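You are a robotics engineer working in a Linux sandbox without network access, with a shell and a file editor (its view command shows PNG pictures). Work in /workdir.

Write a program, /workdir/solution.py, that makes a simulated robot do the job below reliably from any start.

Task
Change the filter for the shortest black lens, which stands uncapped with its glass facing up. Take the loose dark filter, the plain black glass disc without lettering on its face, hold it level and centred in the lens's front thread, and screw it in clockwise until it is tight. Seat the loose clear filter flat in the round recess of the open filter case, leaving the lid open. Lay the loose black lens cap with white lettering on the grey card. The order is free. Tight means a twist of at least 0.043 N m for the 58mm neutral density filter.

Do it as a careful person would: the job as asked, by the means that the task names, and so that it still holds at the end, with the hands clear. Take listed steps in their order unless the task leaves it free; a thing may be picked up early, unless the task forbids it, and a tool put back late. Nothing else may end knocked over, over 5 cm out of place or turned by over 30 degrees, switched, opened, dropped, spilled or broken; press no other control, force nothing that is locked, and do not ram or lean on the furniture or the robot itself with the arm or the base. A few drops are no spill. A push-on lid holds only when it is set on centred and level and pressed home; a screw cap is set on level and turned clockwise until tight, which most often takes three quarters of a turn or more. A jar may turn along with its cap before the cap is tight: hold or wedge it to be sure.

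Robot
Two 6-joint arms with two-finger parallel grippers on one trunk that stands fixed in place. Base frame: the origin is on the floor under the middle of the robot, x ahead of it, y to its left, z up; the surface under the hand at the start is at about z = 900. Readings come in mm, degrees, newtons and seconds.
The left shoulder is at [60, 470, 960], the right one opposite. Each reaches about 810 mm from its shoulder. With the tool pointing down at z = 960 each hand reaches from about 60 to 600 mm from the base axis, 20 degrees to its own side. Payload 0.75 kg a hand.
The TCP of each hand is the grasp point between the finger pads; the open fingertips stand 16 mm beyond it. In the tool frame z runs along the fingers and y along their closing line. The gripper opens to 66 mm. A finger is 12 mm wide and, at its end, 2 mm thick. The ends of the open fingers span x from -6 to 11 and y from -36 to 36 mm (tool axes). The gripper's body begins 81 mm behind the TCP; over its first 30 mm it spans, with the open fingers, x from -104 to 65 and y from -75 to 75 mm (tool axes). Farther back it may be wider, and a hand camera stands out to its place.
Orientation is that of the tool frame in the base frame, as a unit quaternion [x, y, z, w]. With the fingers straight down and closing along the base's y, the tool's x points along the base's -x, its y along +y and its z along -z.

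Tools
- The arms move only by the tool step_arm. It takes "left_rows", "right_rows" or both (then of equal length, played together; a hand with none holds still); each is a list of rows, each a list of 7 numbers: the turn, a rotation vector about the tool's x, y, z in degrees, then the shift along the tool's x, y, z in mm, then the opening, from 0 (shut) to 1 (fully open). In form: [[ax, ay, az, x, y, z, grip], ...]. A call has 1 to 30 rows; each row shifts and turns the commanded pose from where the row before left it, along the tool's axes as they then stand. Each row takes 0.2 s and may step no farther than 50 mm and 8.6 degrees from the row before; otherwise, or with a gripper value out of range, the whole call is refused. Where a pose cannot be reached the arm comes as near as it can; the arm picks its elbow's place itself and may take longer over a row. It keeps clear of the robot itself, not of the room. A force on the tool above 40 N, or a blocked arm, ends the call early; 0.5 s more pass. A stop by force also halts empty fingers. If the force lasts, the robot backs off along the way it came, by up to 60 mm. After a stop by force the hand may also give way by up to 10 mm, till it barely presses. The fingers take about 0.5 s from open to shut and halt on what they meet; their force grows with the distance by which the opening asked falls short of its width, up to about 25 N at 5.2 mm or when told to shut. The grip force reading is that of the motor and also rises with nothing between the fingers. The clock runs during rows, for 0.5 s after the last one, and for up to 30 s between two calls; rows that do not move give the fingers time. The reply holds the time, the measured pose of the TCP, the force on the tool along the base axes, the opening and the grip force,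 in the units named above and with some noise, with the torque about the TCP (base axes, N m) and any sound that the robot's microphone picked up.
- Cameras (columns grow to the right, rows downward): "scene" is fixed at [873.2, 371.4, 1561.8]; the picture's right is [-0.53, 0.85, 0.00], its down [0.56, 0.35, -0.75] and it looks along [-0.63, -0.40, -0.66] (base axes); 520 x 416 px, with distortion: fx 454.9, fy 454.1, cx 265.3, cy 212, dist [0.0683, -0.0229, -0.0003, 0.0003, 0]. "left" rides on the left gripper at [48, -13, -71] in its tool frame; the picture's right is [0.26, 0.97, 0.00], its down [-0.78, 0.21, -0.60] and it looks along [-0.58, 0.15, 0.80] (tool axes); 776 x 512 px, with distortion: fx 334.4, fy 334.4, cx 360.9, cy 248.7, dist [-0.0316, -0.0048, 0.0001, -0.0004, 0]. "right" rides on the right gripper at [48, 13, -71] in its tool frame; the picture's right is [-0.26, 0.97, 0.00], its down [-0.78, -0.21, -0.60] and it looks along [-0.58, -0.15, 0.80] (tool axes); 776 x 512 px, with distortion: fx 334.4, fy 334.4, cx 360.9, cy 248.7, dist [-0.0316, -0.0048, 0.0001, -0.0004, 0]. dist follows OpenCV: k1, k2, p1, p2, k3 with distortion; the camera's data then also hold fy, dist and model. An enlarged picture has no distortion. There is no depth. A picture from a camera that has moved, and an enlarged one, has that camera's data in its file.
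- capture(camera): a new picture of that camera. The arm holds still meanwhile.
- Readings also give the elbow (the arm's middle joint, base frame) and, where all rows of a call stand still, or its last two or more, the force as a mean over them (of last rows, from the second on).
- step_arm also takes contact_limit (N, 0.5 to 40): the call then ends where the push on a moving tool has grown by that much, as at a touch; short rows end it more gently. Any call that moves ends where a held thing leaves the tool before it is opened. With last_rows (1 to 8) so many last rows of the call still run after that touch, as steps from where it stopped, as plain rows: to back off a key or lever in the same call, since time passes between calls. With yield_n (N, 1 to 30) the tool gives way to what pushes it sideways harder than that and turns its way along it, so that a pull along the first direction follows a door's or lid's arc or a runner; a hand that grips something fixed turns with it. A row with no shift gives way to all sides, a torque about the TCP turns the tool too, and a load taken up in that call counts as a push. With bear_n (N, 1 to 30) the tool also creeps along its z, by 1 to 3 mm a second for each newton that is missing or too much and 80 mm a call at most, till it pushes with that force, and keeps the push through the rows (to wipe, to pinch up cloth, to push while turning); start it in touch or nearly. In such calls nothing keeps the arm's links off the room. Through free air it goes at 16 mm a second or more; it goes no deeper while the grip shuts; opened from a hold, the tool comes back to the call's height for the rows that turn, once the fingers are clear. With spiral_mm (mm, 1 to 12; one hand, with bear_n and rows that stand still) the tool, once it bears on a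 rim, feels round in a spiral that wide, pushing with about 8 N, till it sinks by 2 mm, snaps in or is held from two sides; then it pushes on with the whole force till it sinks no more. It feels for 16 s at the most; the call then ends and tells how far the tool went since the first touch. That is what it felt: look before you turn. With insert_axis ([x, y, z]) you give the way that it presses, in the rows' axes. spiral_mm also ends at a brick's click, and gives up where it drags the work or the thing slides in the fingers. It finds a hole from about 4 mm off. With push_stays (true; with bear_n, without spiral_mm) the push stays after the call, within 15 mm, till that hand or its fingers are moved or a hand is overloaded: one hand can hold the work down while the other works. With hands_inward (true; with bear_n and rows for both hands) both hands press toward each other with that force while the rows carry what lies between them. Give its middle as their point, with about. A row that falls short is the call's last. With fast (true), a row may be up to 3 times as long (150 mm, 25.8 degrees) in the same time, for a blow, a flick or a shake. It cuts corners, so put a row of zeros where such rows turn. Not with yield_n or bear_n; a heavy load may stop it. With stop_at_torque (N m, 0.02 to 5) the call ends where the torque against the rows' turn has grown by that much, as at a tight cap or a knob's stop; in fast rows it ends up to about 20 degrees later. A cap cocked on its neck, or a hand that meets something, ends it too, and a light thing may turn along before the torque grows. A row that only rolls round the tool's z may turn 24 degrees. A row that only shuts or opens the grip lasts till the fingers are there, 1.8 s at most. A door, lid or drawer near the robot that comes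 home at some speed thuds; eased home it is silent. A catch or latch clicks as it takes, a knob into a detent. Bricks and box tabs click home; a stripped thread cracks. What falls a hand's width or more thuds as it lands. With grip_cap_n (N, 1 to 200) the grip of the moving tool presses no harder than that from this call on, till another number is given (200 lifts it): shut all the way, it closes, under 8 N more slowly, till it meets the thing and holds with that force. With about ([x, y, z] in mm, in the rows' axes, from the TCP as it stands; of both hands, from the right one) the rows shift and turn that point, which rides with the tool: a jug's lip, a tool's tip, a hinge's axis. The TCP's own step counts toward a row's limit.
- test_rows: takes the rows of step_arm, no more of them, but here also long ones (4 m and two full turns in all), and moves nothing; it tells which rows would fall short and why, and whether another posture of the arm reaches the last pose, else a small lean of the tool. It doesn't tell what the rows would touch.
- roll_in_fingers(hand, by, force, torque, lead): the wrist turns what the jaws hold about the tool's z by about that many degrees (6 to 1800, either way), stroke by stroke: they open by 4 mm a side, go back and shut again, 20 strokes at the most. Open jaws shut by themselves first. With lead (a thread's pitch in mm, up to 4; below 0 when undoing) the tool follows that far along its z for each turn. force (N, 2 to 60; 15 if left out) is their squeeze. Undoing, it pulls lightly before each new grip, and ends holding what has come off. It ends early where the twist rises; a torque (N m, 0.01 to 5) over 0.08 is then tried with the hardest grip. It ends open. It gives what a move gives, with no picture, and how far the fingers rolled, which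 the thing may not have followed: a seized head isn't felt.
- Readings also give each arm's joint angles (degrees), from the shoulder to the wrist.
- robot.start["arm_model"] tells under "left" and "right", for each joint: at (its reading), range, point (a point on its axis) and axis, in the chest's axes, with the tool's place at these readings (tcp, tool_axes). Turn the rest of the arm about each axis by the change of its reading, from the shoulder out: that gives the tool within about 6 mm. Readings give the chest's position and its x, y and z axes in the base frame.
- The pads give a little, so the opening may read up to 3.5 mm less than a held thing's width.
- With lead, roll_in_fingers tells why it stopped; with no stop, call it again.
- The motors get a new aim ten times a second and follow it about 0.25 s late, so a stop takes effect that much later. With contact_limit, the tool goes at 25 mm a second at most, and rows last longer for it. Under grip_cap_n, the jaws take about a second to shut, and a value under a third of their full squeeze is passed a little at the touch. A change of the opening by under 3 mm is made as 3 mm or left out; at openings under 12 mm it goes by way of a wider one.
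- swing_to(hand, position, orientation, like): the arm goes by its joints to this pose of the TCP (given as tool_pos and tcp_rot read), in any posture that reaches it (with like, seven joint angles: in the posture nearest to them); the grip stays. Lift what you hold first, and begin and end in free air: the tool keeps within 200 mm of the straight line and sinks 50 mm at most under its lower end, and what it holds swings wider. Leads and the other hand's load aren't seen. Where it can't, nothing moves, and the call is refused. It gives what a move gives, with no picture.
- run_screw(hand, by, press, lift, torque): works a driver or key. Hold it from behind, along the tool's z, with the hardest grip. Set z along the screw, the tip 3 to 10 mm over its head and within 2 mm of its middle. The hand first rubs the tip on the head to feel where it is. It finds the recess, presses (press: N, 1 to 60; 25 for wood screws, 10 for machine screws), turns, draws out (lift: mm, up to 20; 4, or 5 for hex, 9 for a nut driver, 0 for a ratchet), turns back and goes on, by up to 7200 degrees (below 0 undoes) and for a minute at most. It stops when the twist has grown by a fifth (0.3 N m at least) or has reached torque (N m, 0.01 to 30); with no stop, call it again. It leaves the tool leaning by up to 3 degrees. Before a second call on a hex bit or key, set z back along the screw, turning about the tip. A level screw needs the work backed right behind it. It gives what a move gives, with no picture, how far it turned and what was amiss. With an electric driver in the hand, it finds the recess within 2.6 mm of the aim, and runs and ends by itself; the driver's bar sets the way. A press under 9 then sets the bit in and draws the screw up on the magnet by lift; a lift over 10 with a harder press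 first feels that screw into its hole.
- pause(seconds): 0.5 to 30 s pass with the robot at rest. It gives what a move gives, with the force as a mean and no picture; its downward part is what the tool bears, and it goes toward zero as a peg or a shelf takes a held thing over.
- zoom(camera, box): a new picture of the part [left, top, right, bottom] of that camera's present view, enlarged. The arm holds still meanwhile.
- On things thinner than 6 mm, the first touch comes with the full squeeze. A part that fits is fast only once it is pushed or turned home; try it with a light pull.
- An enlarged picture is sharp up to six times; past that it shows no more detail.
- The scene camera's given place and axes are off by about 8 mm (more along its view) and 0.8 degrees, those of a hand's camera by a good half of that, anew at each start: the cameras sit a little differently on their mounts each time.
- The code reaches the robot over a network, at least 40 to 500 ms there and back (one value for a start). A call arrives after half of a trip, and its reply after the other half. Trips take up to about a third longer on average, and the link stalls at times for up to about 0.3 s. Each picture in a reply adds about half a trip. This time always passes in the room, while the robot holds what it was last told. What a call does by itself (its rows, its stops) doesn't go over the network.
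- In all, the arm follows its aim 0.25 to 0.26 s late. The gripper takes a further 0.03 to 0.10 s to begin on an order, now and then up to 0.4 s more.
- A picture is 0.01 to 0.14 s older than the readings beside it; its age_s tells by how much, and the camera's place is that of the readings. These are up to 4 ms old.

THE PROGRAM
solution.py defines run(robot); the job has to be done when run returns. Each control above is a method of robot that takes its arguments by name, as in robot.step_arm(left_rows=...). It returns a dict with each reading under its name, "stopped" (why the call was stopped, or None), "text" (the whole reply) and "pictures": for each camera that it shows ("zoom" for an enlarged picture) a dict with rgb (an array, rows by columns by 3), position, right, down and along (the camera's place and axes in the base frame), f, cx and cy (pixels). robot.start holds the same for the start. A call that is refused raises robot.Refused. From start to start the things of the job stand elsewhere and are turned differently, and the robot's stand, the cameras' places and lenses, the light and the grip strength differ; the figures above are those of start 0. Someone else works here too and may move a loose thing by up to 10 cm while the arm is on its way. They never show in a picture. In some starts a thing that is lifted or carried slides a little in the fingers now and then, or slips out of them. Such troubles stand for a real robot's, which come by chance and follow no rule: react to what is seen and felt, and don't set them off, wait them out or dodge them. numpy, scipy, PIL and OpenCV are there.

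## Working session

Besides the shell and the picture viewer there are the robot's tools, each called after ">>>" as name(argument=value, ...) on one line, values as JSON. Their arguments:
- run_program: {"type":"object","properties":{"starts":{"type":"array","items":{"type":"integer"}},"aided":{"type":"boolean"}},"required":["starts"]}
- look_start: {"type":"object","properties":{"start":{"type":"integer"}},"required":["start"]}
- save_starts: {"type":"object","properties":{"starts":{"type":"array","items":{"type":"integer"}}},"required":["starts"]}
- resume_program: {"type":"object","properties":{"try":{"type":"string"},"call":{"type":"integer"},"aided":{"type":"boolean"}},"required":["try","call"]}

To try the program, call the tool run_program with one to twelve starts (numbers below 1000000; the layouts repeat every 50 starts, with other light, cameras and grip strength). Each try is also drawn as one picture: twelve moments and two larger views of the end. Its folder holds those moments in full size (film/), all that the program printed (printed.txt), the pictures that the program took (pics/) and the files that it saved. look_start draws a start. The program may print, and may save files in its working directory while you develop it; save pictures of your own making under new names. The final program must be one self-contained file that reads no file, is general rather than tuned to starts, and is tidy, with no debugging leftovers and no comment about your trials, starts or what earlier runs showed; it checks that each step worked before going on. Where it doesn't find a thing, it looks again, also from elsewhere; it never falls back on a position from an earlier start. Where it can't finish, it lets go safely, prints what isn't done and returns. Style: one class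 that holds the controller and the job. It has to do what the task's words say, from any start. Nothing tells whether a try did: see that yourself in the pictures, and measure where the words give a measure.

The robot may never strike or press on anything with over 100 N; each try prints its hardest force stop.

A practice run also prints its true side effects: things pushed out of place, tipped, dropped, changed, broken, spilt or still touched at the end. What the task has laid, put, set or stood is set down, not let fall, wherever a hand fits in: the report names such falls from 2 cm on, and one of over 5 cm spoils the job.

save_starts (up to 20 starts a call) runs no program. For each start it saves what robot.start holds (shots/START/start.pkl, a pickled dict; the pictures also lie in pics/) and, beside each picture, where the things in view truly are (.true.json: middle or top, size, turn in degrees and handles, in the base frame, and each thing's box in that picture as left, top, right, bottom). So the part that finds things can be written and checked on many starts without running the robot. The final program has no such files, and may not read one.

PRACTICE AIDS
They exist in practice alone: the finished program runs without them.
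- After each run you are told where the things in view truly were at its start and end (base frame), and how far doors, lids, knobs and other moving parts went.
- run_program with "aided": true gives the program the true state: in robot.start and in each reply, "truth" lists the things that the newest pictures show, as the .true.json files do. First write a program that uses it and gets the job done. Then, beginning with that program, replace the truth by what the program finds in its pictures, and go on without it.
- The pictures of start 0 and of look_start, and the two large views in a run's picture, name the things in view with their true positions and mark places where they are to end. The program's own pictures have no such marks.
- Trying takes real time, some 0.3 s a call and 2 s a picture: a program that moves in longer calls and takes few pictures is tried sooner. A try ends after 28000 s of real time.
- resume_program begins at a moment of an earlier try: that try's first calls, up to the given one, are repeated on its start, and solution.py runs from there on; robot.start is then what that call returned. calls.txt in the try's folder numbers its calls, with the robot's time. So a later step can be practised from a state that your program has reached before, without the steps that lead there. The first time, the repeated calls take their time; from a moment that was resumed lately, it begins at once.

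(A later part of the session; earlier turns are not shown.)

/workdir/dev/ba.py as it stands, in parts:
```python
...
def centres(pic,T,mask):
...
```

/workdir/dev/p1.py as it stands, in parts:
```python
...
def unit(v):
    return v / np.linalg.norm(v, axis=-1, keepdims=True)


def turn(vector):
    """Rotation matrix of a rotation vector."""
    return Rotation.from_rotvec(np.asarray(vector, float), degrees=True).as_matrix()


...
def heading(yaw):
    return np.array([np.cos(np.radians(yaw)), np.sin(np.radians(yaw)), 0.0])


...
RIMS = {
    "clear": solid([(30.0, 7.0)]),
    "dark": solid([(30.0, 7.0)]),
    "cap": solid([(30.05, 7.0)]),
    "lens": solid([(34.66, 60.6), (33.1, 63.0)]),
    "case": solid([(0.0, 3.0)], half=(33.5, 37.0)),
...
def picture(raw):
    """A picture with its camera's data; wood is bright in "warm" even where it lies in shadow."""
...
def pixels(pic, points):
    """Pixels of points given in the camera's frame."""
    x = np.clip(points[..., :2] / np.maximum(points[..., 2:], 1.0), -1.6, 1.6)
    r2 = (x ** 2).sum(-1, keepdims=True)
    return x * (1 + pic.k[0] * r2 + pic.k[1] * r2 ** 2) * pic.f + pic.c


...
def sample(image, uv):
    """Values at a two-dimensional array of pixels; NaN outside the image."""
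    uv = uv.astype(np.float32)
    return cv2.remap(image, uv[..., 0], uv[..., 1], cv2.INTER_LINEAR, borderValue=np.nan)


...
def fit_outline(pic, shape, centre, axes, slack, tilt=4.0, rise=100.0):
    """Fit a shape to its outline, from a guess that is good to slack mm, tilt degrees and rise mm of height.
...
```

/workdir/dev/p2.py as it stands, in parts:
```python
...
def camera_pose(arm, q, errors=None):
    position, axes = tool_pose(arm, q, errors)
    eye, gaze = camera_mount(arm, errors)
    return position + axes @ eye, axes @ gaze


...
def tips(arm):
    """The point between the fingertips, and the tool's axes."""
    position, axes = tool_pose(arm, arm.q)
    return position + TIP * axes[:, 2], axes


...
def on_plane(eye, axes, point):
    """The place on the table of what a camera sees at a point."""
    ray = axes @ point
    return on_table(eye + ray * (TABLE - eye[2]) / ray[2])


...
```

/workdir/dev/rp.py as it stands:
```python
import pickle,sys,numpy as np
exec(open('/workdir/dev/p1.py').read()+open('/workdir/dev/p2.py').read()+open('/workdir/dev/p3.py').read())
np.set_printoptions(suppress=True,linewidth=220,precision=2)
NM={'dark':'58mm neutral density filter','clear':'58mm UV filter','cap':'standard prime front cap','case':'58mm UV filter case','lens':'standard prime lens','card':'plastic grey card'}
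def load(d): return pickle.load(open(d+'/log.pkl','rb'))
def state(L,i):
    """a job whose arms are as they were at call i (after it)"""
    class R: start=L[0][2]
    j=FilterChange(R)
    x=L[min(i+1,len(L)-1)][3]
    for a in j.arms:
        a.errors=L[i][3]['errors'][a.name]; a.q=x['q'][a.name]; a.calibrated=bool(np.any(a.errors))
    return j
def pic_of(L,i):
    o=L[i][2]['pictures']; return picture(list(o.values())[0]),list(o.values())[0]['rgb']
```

View /workdir/v/m.png

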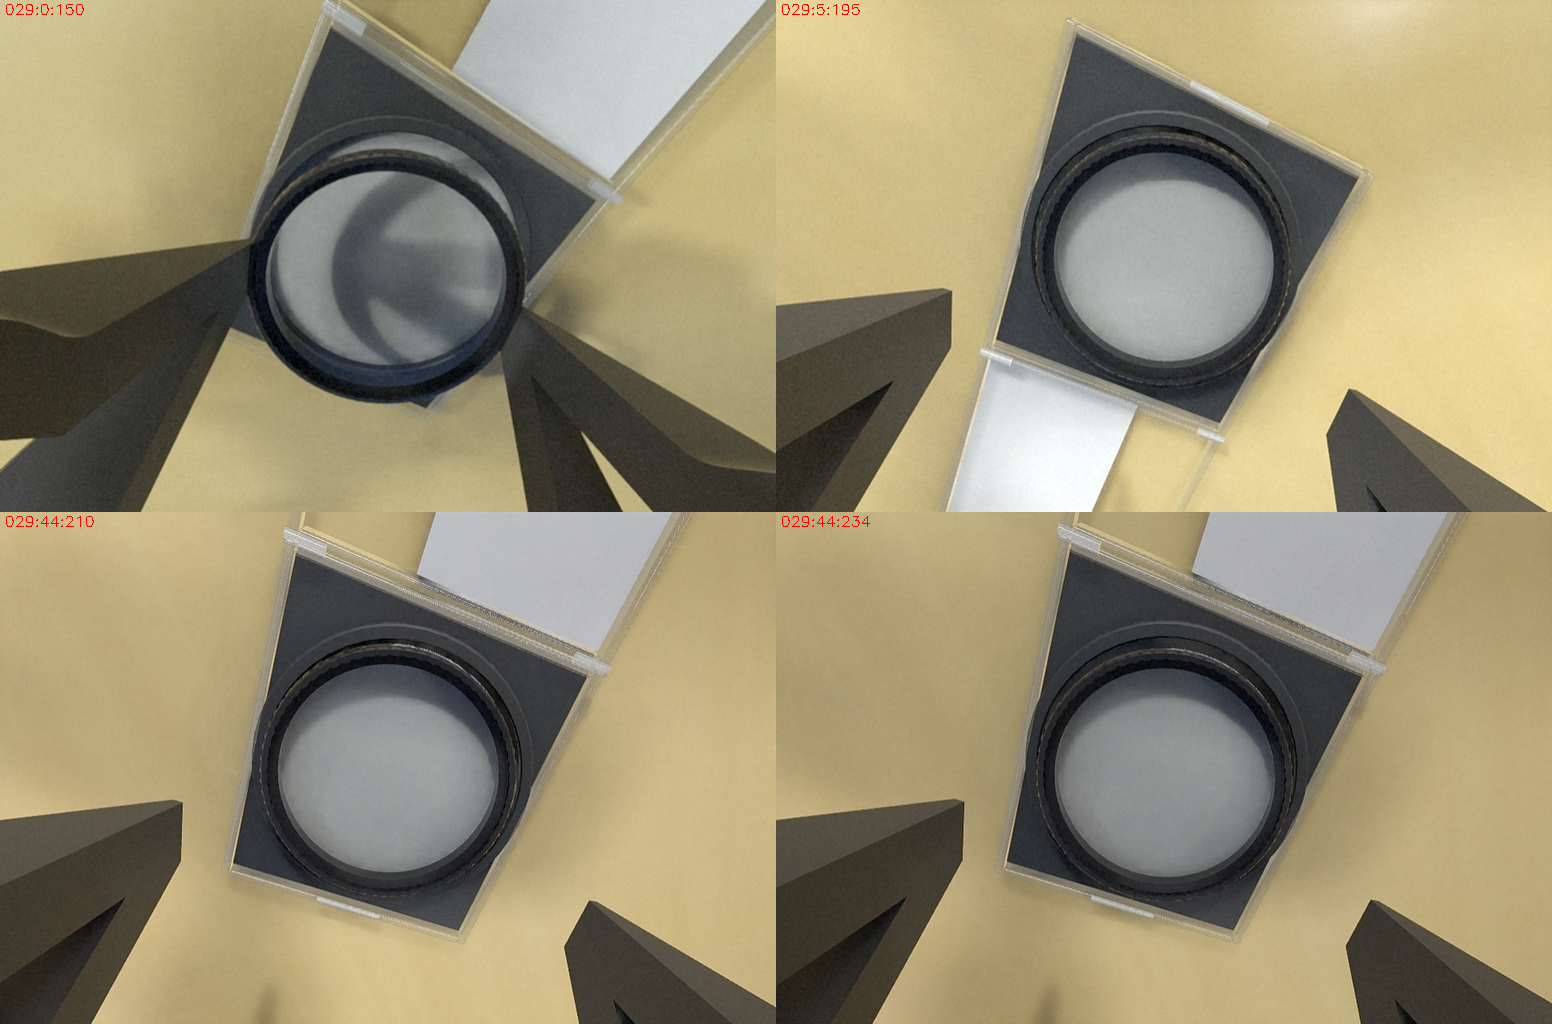

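```bash
cd /workdir; cat > dev/h1.py <<'E'
exec(open('/workdir/dev/rp.py').read())
import glob,os,time
def ring_votes(pic,centres,axes,radius,sign,gap=0.45):
    """centres (n,3) in cam frame"""
    out=np.array([heading(a) for a in range(0,360,5)])@axes.T
    log=np.log(pic.grey+15)
    a,b=[sample(log,pixels(pic,centres[:,None]+(radius+d)*out)) for d in (-gap,gap)]
    return np.clip(np.nan_to_num(sign*(b-a)),-0.2,0.5).mean(1)/0.5
def logs():
    for d in sorted(glob.glob('/workdir/runs/0[12]*')):
        if not os.path.exists(d+'/log.pkl'): continue
        L=load(d)
        if isinstance(L,list) and len(L)>5 and isinstance(L[3],tuple) and len(L[3])==4 and isinstance(L[3][3],dict) and 'tag' in L[3][3]: yield d,L
if __name__=='__main__':
  S=[]
  for d,L in logs():
    n=0
    for i,l in enumerate(L):
        if l[3] and l[0]=='zoom' and ('seat_clear' in l[3]['tag'] or 'screw_in_dark' in l[3]['tag']):
            try: j=state(L,i)
            except Exception as e: print(d,e); break
            arm=[a for a in j.arms if a.name==l[1]['camera']][0]
            eye,axes=camera_pose(arm,arm.q); t,A=tips(arm)
            gap=[x[2][arm.name+'_finger_gap'] for x in L[:i] if arm.name+'_finger_gap' in x[2]]
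            S.append(dict(d=d[-12:].strip('/'),i=i,tag=l[3]['tag'],raw=list(l[2]['pictures'].values())[0],eye=eye,axes=axes,tip=t,A=A,truth=l[3]['truth'],gap=gap[-1] if gap else 66,arm=arm.name)); n+=1
    print(d,n)
  pickle.dump(S,open('/workdir/dev/insp.pkl','wb'))
E
python3 dev/h1.py
```

```text
/workdir/runs/014_start0 0
/workdir/runs/015_start0 0
/workdir/runs/016_start0 0
/workdir/runs/017_start0 0
/workdir/runs/018_start0 0Traceback (most recent call last):
  File "/workdir/dev/h1.py", line 19, in <module>
    if l[3] and l[0]=='zoom' and ('seat_clear' in l[3]['tag'] or 'screw_in_dark' in l[3]['tag']):
                                  ^^^^^^^^^^^^^^^^^^^^^^^^^^^
ValueError: The truth value of an array with more than one element is ambiguous. Use a.any() or a.all()
```

```bash
cd /workdir; sed -i "s#glob.glob('/workdir/runs/0\[12\]\*')#glob.glob('/workdir/runs/02*')+glob.glob('/workdir/runs/03*')#; s#if l\[3\] and l\[0\]=='zoom' and (#if l[3] and l[0]=='zoom' and isinstance(l[3]['tag'],list) and (#" dev/h1.py; python3 dev/h1.py; python3 - <<'E'
import pickle,collections
S=pickle.load(open('/workdir/dev/insp.pkl','rb'))
print(collections.Counter((s['d'],tuple(s['tag'][:2]),s['gap']>64) for s in S))
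E
```

```text
/workdir/runs/020_start0 0
/workdir/runs/020_start2 0
/workdir/runs/020_start39 0
/workdir/runs/021_start0 16
/workdir/runs/021_start5 8
/workdir/runs/023_start0 12
/workdir/runs/023_start2 15
/workdir/runs/023_start5 12
/workdir/runs/025_start28 7
/workdir/runs/025_start5 8
/workdir/runs/028_start28 0
/workdir/runs/029_start0 67
/workdir/runs/029_start44 51
/workdir/runs/029_start5 27
Counter({('s/029_start0', ('screw_in_dark', 'inspect_dark'), True): 36, ('029_start44', ('screw_in_dark', 'inspect_dark'), True): 25, ('s/029_start0', ('screw_in_dark', 'set_on_lens'), False): 20, ('029_start44', ('screw_in_dark', 'set_on_lens'), False): 14, ('s/029_start5', ('screw_in_dark', 'inspect_dark'), True): 11, ('s/023_start2', ('screw_in_dark', 'measure'), True): 7, ('s/021_start5', ('seat_clear', 'pick'), True): 6, ('s/029_start5', ('screw_in_dark', 'set_on_lens'), False): 6, ('s/021_start0', ('screw_in_dark', 'measure'), True): 4, ('s/021_start0', ('screw_in_dark', 'pick'), True): 4, ('s/021_start0', ('screw_in_dark', 'check_hold'), False): 4, ('s/023_start0', ('screw_in_dark', 'measure'), True): 4, ('s/023_start5', ('screw_in_dark', 'measure'), True): 4, ('s/025_start5', ('screw_in_dark', 'inspect_dark'), True): 4, ('s/029_start0', ('seat_clear', 'inspect_case'), True): 4, ('025_start28', ('screw_in_dark', 'inspect_dark'), True): 3, ('029_start44', ('seat_clear', 'inspect_case'), True): 3, ('s/021_start5', ('screw_in_dark', 'measure'), True): 2, ('s/023_start0', ('screw_in_dark', 'mount_dark'), True): 2, ('s/023_start0', ('screw_in_dark', 'mount_dark'), False): 2, ('s/023_start2', ('screw_in_dark', 'mount_dark'), True): 2, ('s/023_start2', ('screw_in_dark', 'mount_dark'), False): 2, ('s/023_start5', ('screw_in_dark', 'mount_dark'), True): 2, ('s/023_start5', ('screw_in_dark',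 'mount_dark'), False): 2, ('029_start44', ('screw_in_dark', 'pick'), True): 2, ('029_start44', ('screw_in_dark', 'pick'), False): 2, ('s/029_start5', ('screw_in_dark', 'measure'), True): 2, ('s/029_start5', ('screw_in_dark', 'pick'), True): 2, ('s/029_start5', ('screw_in_dark', 'pick'), False): 2, ('s/021_start0', ('seat_clear', 'pick'), True): 1, ('s/021_start0', ('seat_clear', 'check_hold'), False): 1, ('s/021_start0', ('seat_clear', 'measure'), False): 1, ('s/021_start0', ('seat_clear', 'measure'), True): 1, ('s/023_start0', ('seat_clear', 'pick'), True): 1, ('s/023_start0', ('seat_clear', 'pick'), False): 1, ('s/023_start0', ('seat_clear', 'measure'), False): 1, ('s/023_start0', ('seat_clear', 'measure'), True): 1, ('s/023_start2', ('seat_clear', 'pick'), True): 1, ('s/023_start2', ('seat_clear', 'pick'), False): 1, ('s/023_start2', ('seat_clear', 'measure'), False): 1, ('s/023_start2', ('seat_clear', 'measure'), True): 1, ('s/023_start5', ('seat_clear', 'pick'), True): 1, ('s/023_start5', ('seat_clear', 'pick'), False): 1, ('s/023_start5', ('seat_clear', 'measure'), False): 1, ('s/023_start5', ('seat_clear', 'measure'), True): 1, ('025_start28', ('screw_in_dark', 'measure'), True): 1, ('025_start28', ('screw_in_dark', 'pick'), True): 1, ('025_start28', ('screw_in_dark', 'pick'), False): 1, ('025_start28', ('screw_in_dark', 'set_on_lens'), False): 1, ('s/025_start5', ('screw_in_dark', 'measure'), True): 1, ('s/025_start5', ('screw_in_dark', 'pick'), True): 1, ('s/025_start5', ('screw_in_dark', 'pick'), False): 1, ('s/025_start5', ('screw_in_dark', 'set_on_lens'), False): 1, ('s/029_start0', ('seat_clear', 'pick'), True): 1, ('s/029_start0', ('seat_clear', 'pick'), False): 1, ('s/029_start0', ('seat_clear', 'measure'), False): 1, ('s/029_start0', ('seat_clear', 'measure'),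 True): 1, ('s/029_start0', ('screw_in_dark', 'measure'), True): 1, ('s/029_start0', ('screw_in_dark', 'pick'), True): 1, ('s/029_start0', ('screw_in_dark', 'pick'), False): 1, ('029_start44', ('seat_clear', 'pick'), True): 1, ('029_start44', ('seat_clear', 'pick'), False): 1, ('029_start44', ('seat_clear', 'measure'), False): 1, ('029_start44', ('seat_clear', 'measure'), True): 1, ('029_start44', ('screw_in_dark', 'measure'), True): 1, ('s/029_start5', ('seat_clear', 'pick'), True): 1, ('s/029_start5', ('seat_clear', 'pick'), False): 1, ('s/029_start5', ('seat_clear', 'measure'), False): 1, ('s/029_start5', ('seat_clear', 'inspect_case'), True): 1})
```

```bash
cd /workdir; cat > dev/h2.py <<'E'
exec(open('/workdir/dev/h1.py').read().split("if __name__")[0])
S=pickle.load(open('/workdir/dev/insp.pkl','rb'))
def case_fit(s):
    pic=picture(s['raw']); eye,axes=s['eye'],s['axes']; best=None
    c=on_plane(eye,axes,np.array([0,0,1.]))
    for dyaw in (-3,0,3):
      for y in (0,90):
        f=fit_outline(pic,RIMS['case'],(c-eye)@axes,axes.T@turn([0,0,s['truth']['case']['yaw']+dyaw+y]),8,tilt=0.5,rise=1.0 if s['gap']<64 else 100)
        if f and (best is None or f.share>best.share): best=f
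    return pic,best
if __name__=='__main__':
  T=[]
  for s in S:
    if 'seat_clear' in s['tag'] and 'pick' not in s['tag'] and 'check_hold' not in s['tag'] and s['gap']>64:
        pic,f=case_fit(s)
        if f is None: continue
        g=np.stack(np.meshgrid(*[np.arange(-6,6.01,0.2)]*2),-1).reshape(-1,2)
        C=f.centre+np.column_stack([g,np.full(len(g),8.0)])@f.axes.T
        t0=time.time(); v=ring_votes(pic,C,f.axes,26.3,-1); k=v.argmax()
        far=np.linalg.norm(g-g[k],axis=1)>1
        w=s['axes']@f.axes[:,:2]@g[k]
        print(s['d'],s['i'],'share %.2f z %.1f'%(f.share,(s['eye']+s['axes']@f.centre)[2]),'off case',g[k],'world',w[:2],'v %.2f next %.2f'%(v[k],v[far].max()),'tilt',s['truth']['clear']['tilt'],'toward cam',unit((-f.centre@f.axes)[:2]))
        xy=np.stack(np.meshgrid(*[np.arange(-42,42.01,0.2)]*2),-1)
        uv=pixels(pic,f.centre+np.dstack([xy,np.full(xy.shape[:2],6.0)])@f.axes.T).astype(np.float32)
        im=cv2.remap(s['raw']['rgb'],uv[...,0],uv[...,1],cv2.INTER_CUBIC)[...,::-1]
        im=(255*np.clip(im/150.,0,1)**0.6).astype(np.uint8); cv2.putText(im,'%s %d t%d'%(s['d'][-11:],s['i'],s['truth']['clear']['tilt']),(4,14),0,.5,(0,0,255),1); T.append(im)
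  T+=[0*T[0]]*(-len(T)%4); cv2.imwrite('/workdir/v/m.png',np.vstack([np.hstack(T[i:i+4]) for i in range(0,len(T),4)]))
E
python3 dev/h2.py
```

```text
Traceback (most recent call last):
  File "/workdir/dev/h2.py", line 27, in <module>
    T+=[0*T[0]]*(-len(T)%4); cv2.imwrite('/workdir/v/m.png',np.vstack([np.hstack(T[i:i+4]) for i in range(0,len(T),4)]))
          ~^^^
IndexError: list index out of range
```

View /workdir/v/m.png

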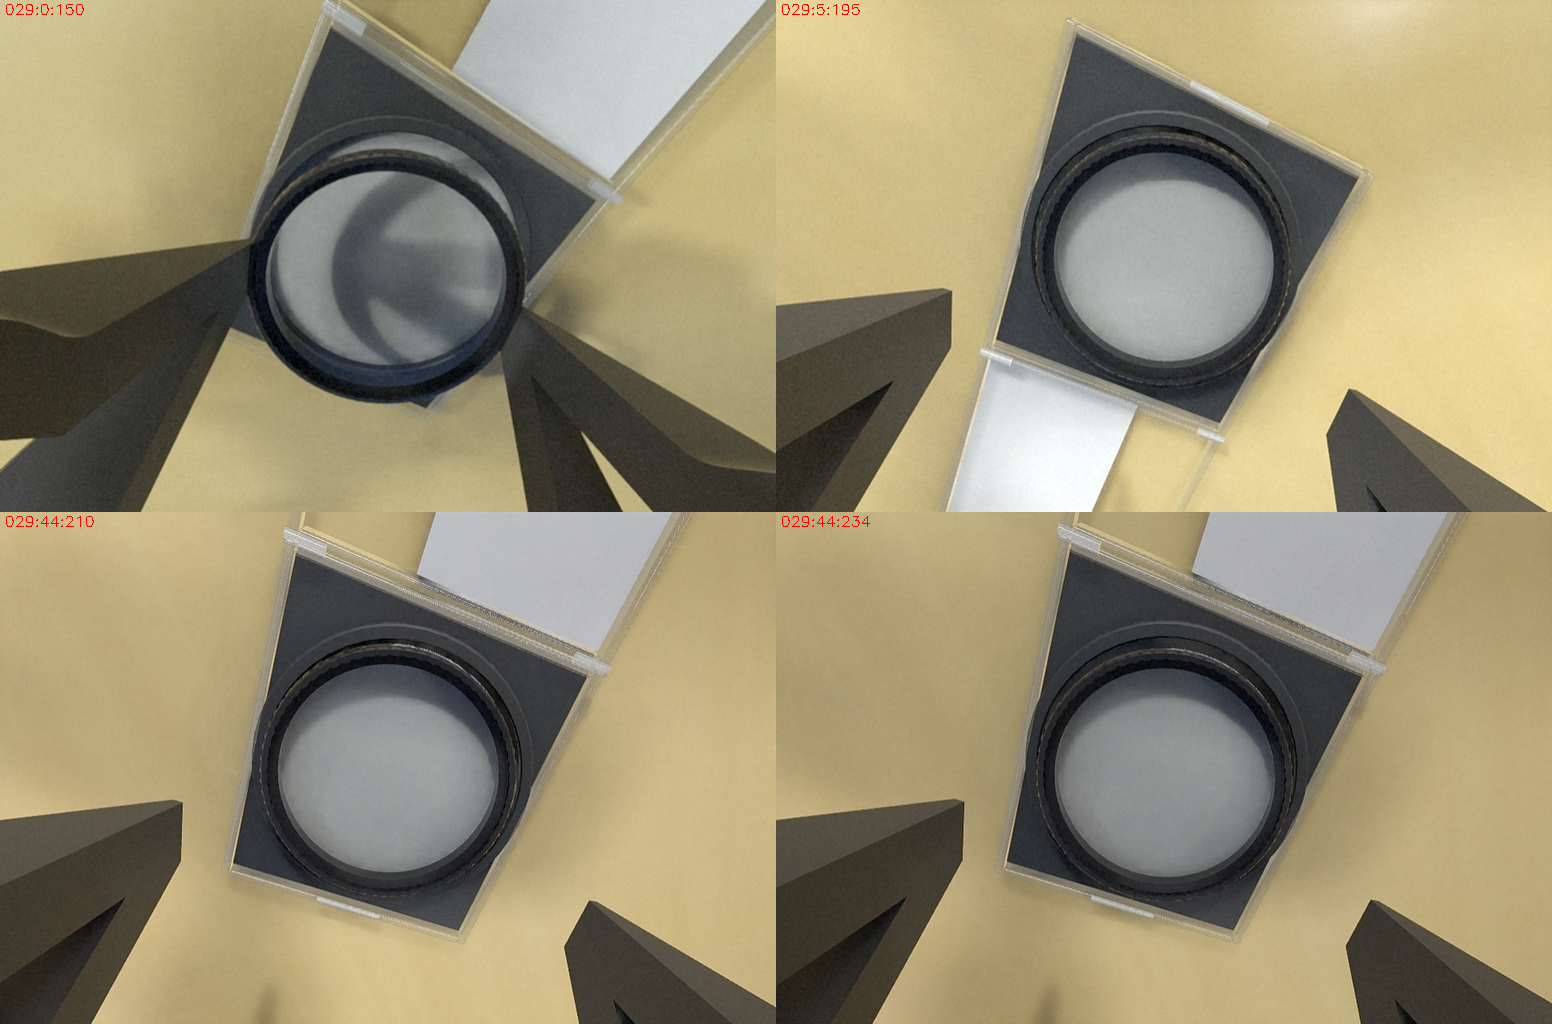

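```bash
cd /workdir; sed -i "s#c=on_plane(eye,axes,np.array(\[0,0,1.\]))#c=on_plane(eye,axes,rays(pic,pic.size/2))#" dev/h2.py; python3 dev/h2.py
```

```text
s/021_start0 234 share 0.86 z 900.4 off case [0.  0.4] world [ 0.3  -0.26] v 0.93 next 0.55 tilt 0 toward cam [ 0.47 -0.88]
s/023_start0 218 share 0.86 z 899.7 off case [-0.2  0.4] world [ 0.43 -0.11] v 0.93 next 0.56 tilt 0 toward cam [ 0.45 -0.89]
s/023_start2 306 share 0.89 z 899.9 off case [0.6 0. ] world [ 0.13 -0.59] v 0.95 next 0.47 tilt 0 toward cam [-0.33 -0.94]
s/023_start5 209 share 0.86 z 900.4 off case [0. 0.] world [-0.  0.] v 0.92 next 0.46 tilt 0 toward cam [0.71 0.7 ]
s/029_start0 162 share 0.90 z 899.9 off case [-0.6  1. ] world [ 1.15 -0.19] v 0.94 next 0.63 tilt 1 toward cam [ 1.   -0.01]
s/029_start0 165 share 0.89 z 899.9 off case [-0.6  0.8] world [ 1.   -0.06] v 0.61 next 0.47 tilt 1 toward cam [-0.55 -0.84]
s/029_start0 168 share 0.82 z 900.1 off case [-0.4  0.6] world [ 0.72 -0.08] v 0.75 next 0.51 tilt 1 toward cam [ 0.46 -0.89]
s/029_start0 186 share 0.86 z 900.0 off case [-0.4  0. ] world [0.27 0.3 ] v 0.97 next 0.56 tilt 0 toward cam [1. 0.]
s/029_start0 189 share 0.90 z 899.9 off case [-0.6 -0.2] world [0.25 0.58] v 0.70 next 0.46 tilt 0 toward cam [-0.51 -0.86]
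029_start44 210 share 0.88 z 899.5 off case [1.2 0. ] world [ 0.93 -0.76] v 0.92 next 0.47 tilt 1 toward cam [ 0.32 -0.95]
029_start44 213 share 0.78 z 899.6 off case [1. 0.] world [ 0.78 -0.63] v 0.81 next 0.52 tilt 1 toward cam [-0.98  0.22]
029_start44 216 share 0.78 z 900.0 off case [ 1.  -0.2] world [ 0.65 -0.79] v 0.92 next 0.43 tilt 1 toward cam [-0.69 -0.73]
029_start44 234 share 0.88 z 899.6 off case [0.2 1.2] world [0.92 0.8 ] v 0.90 next 0.54 tilt 1 toward cam [ 0.3  -0.96]
s/029_start5 195 share 0.88 z 899.9 off case [0.6 0.4] world [-0.63  0.36] v 0.97 next 0.49 tilt 0 toward cam [-0.24  0.97]
```

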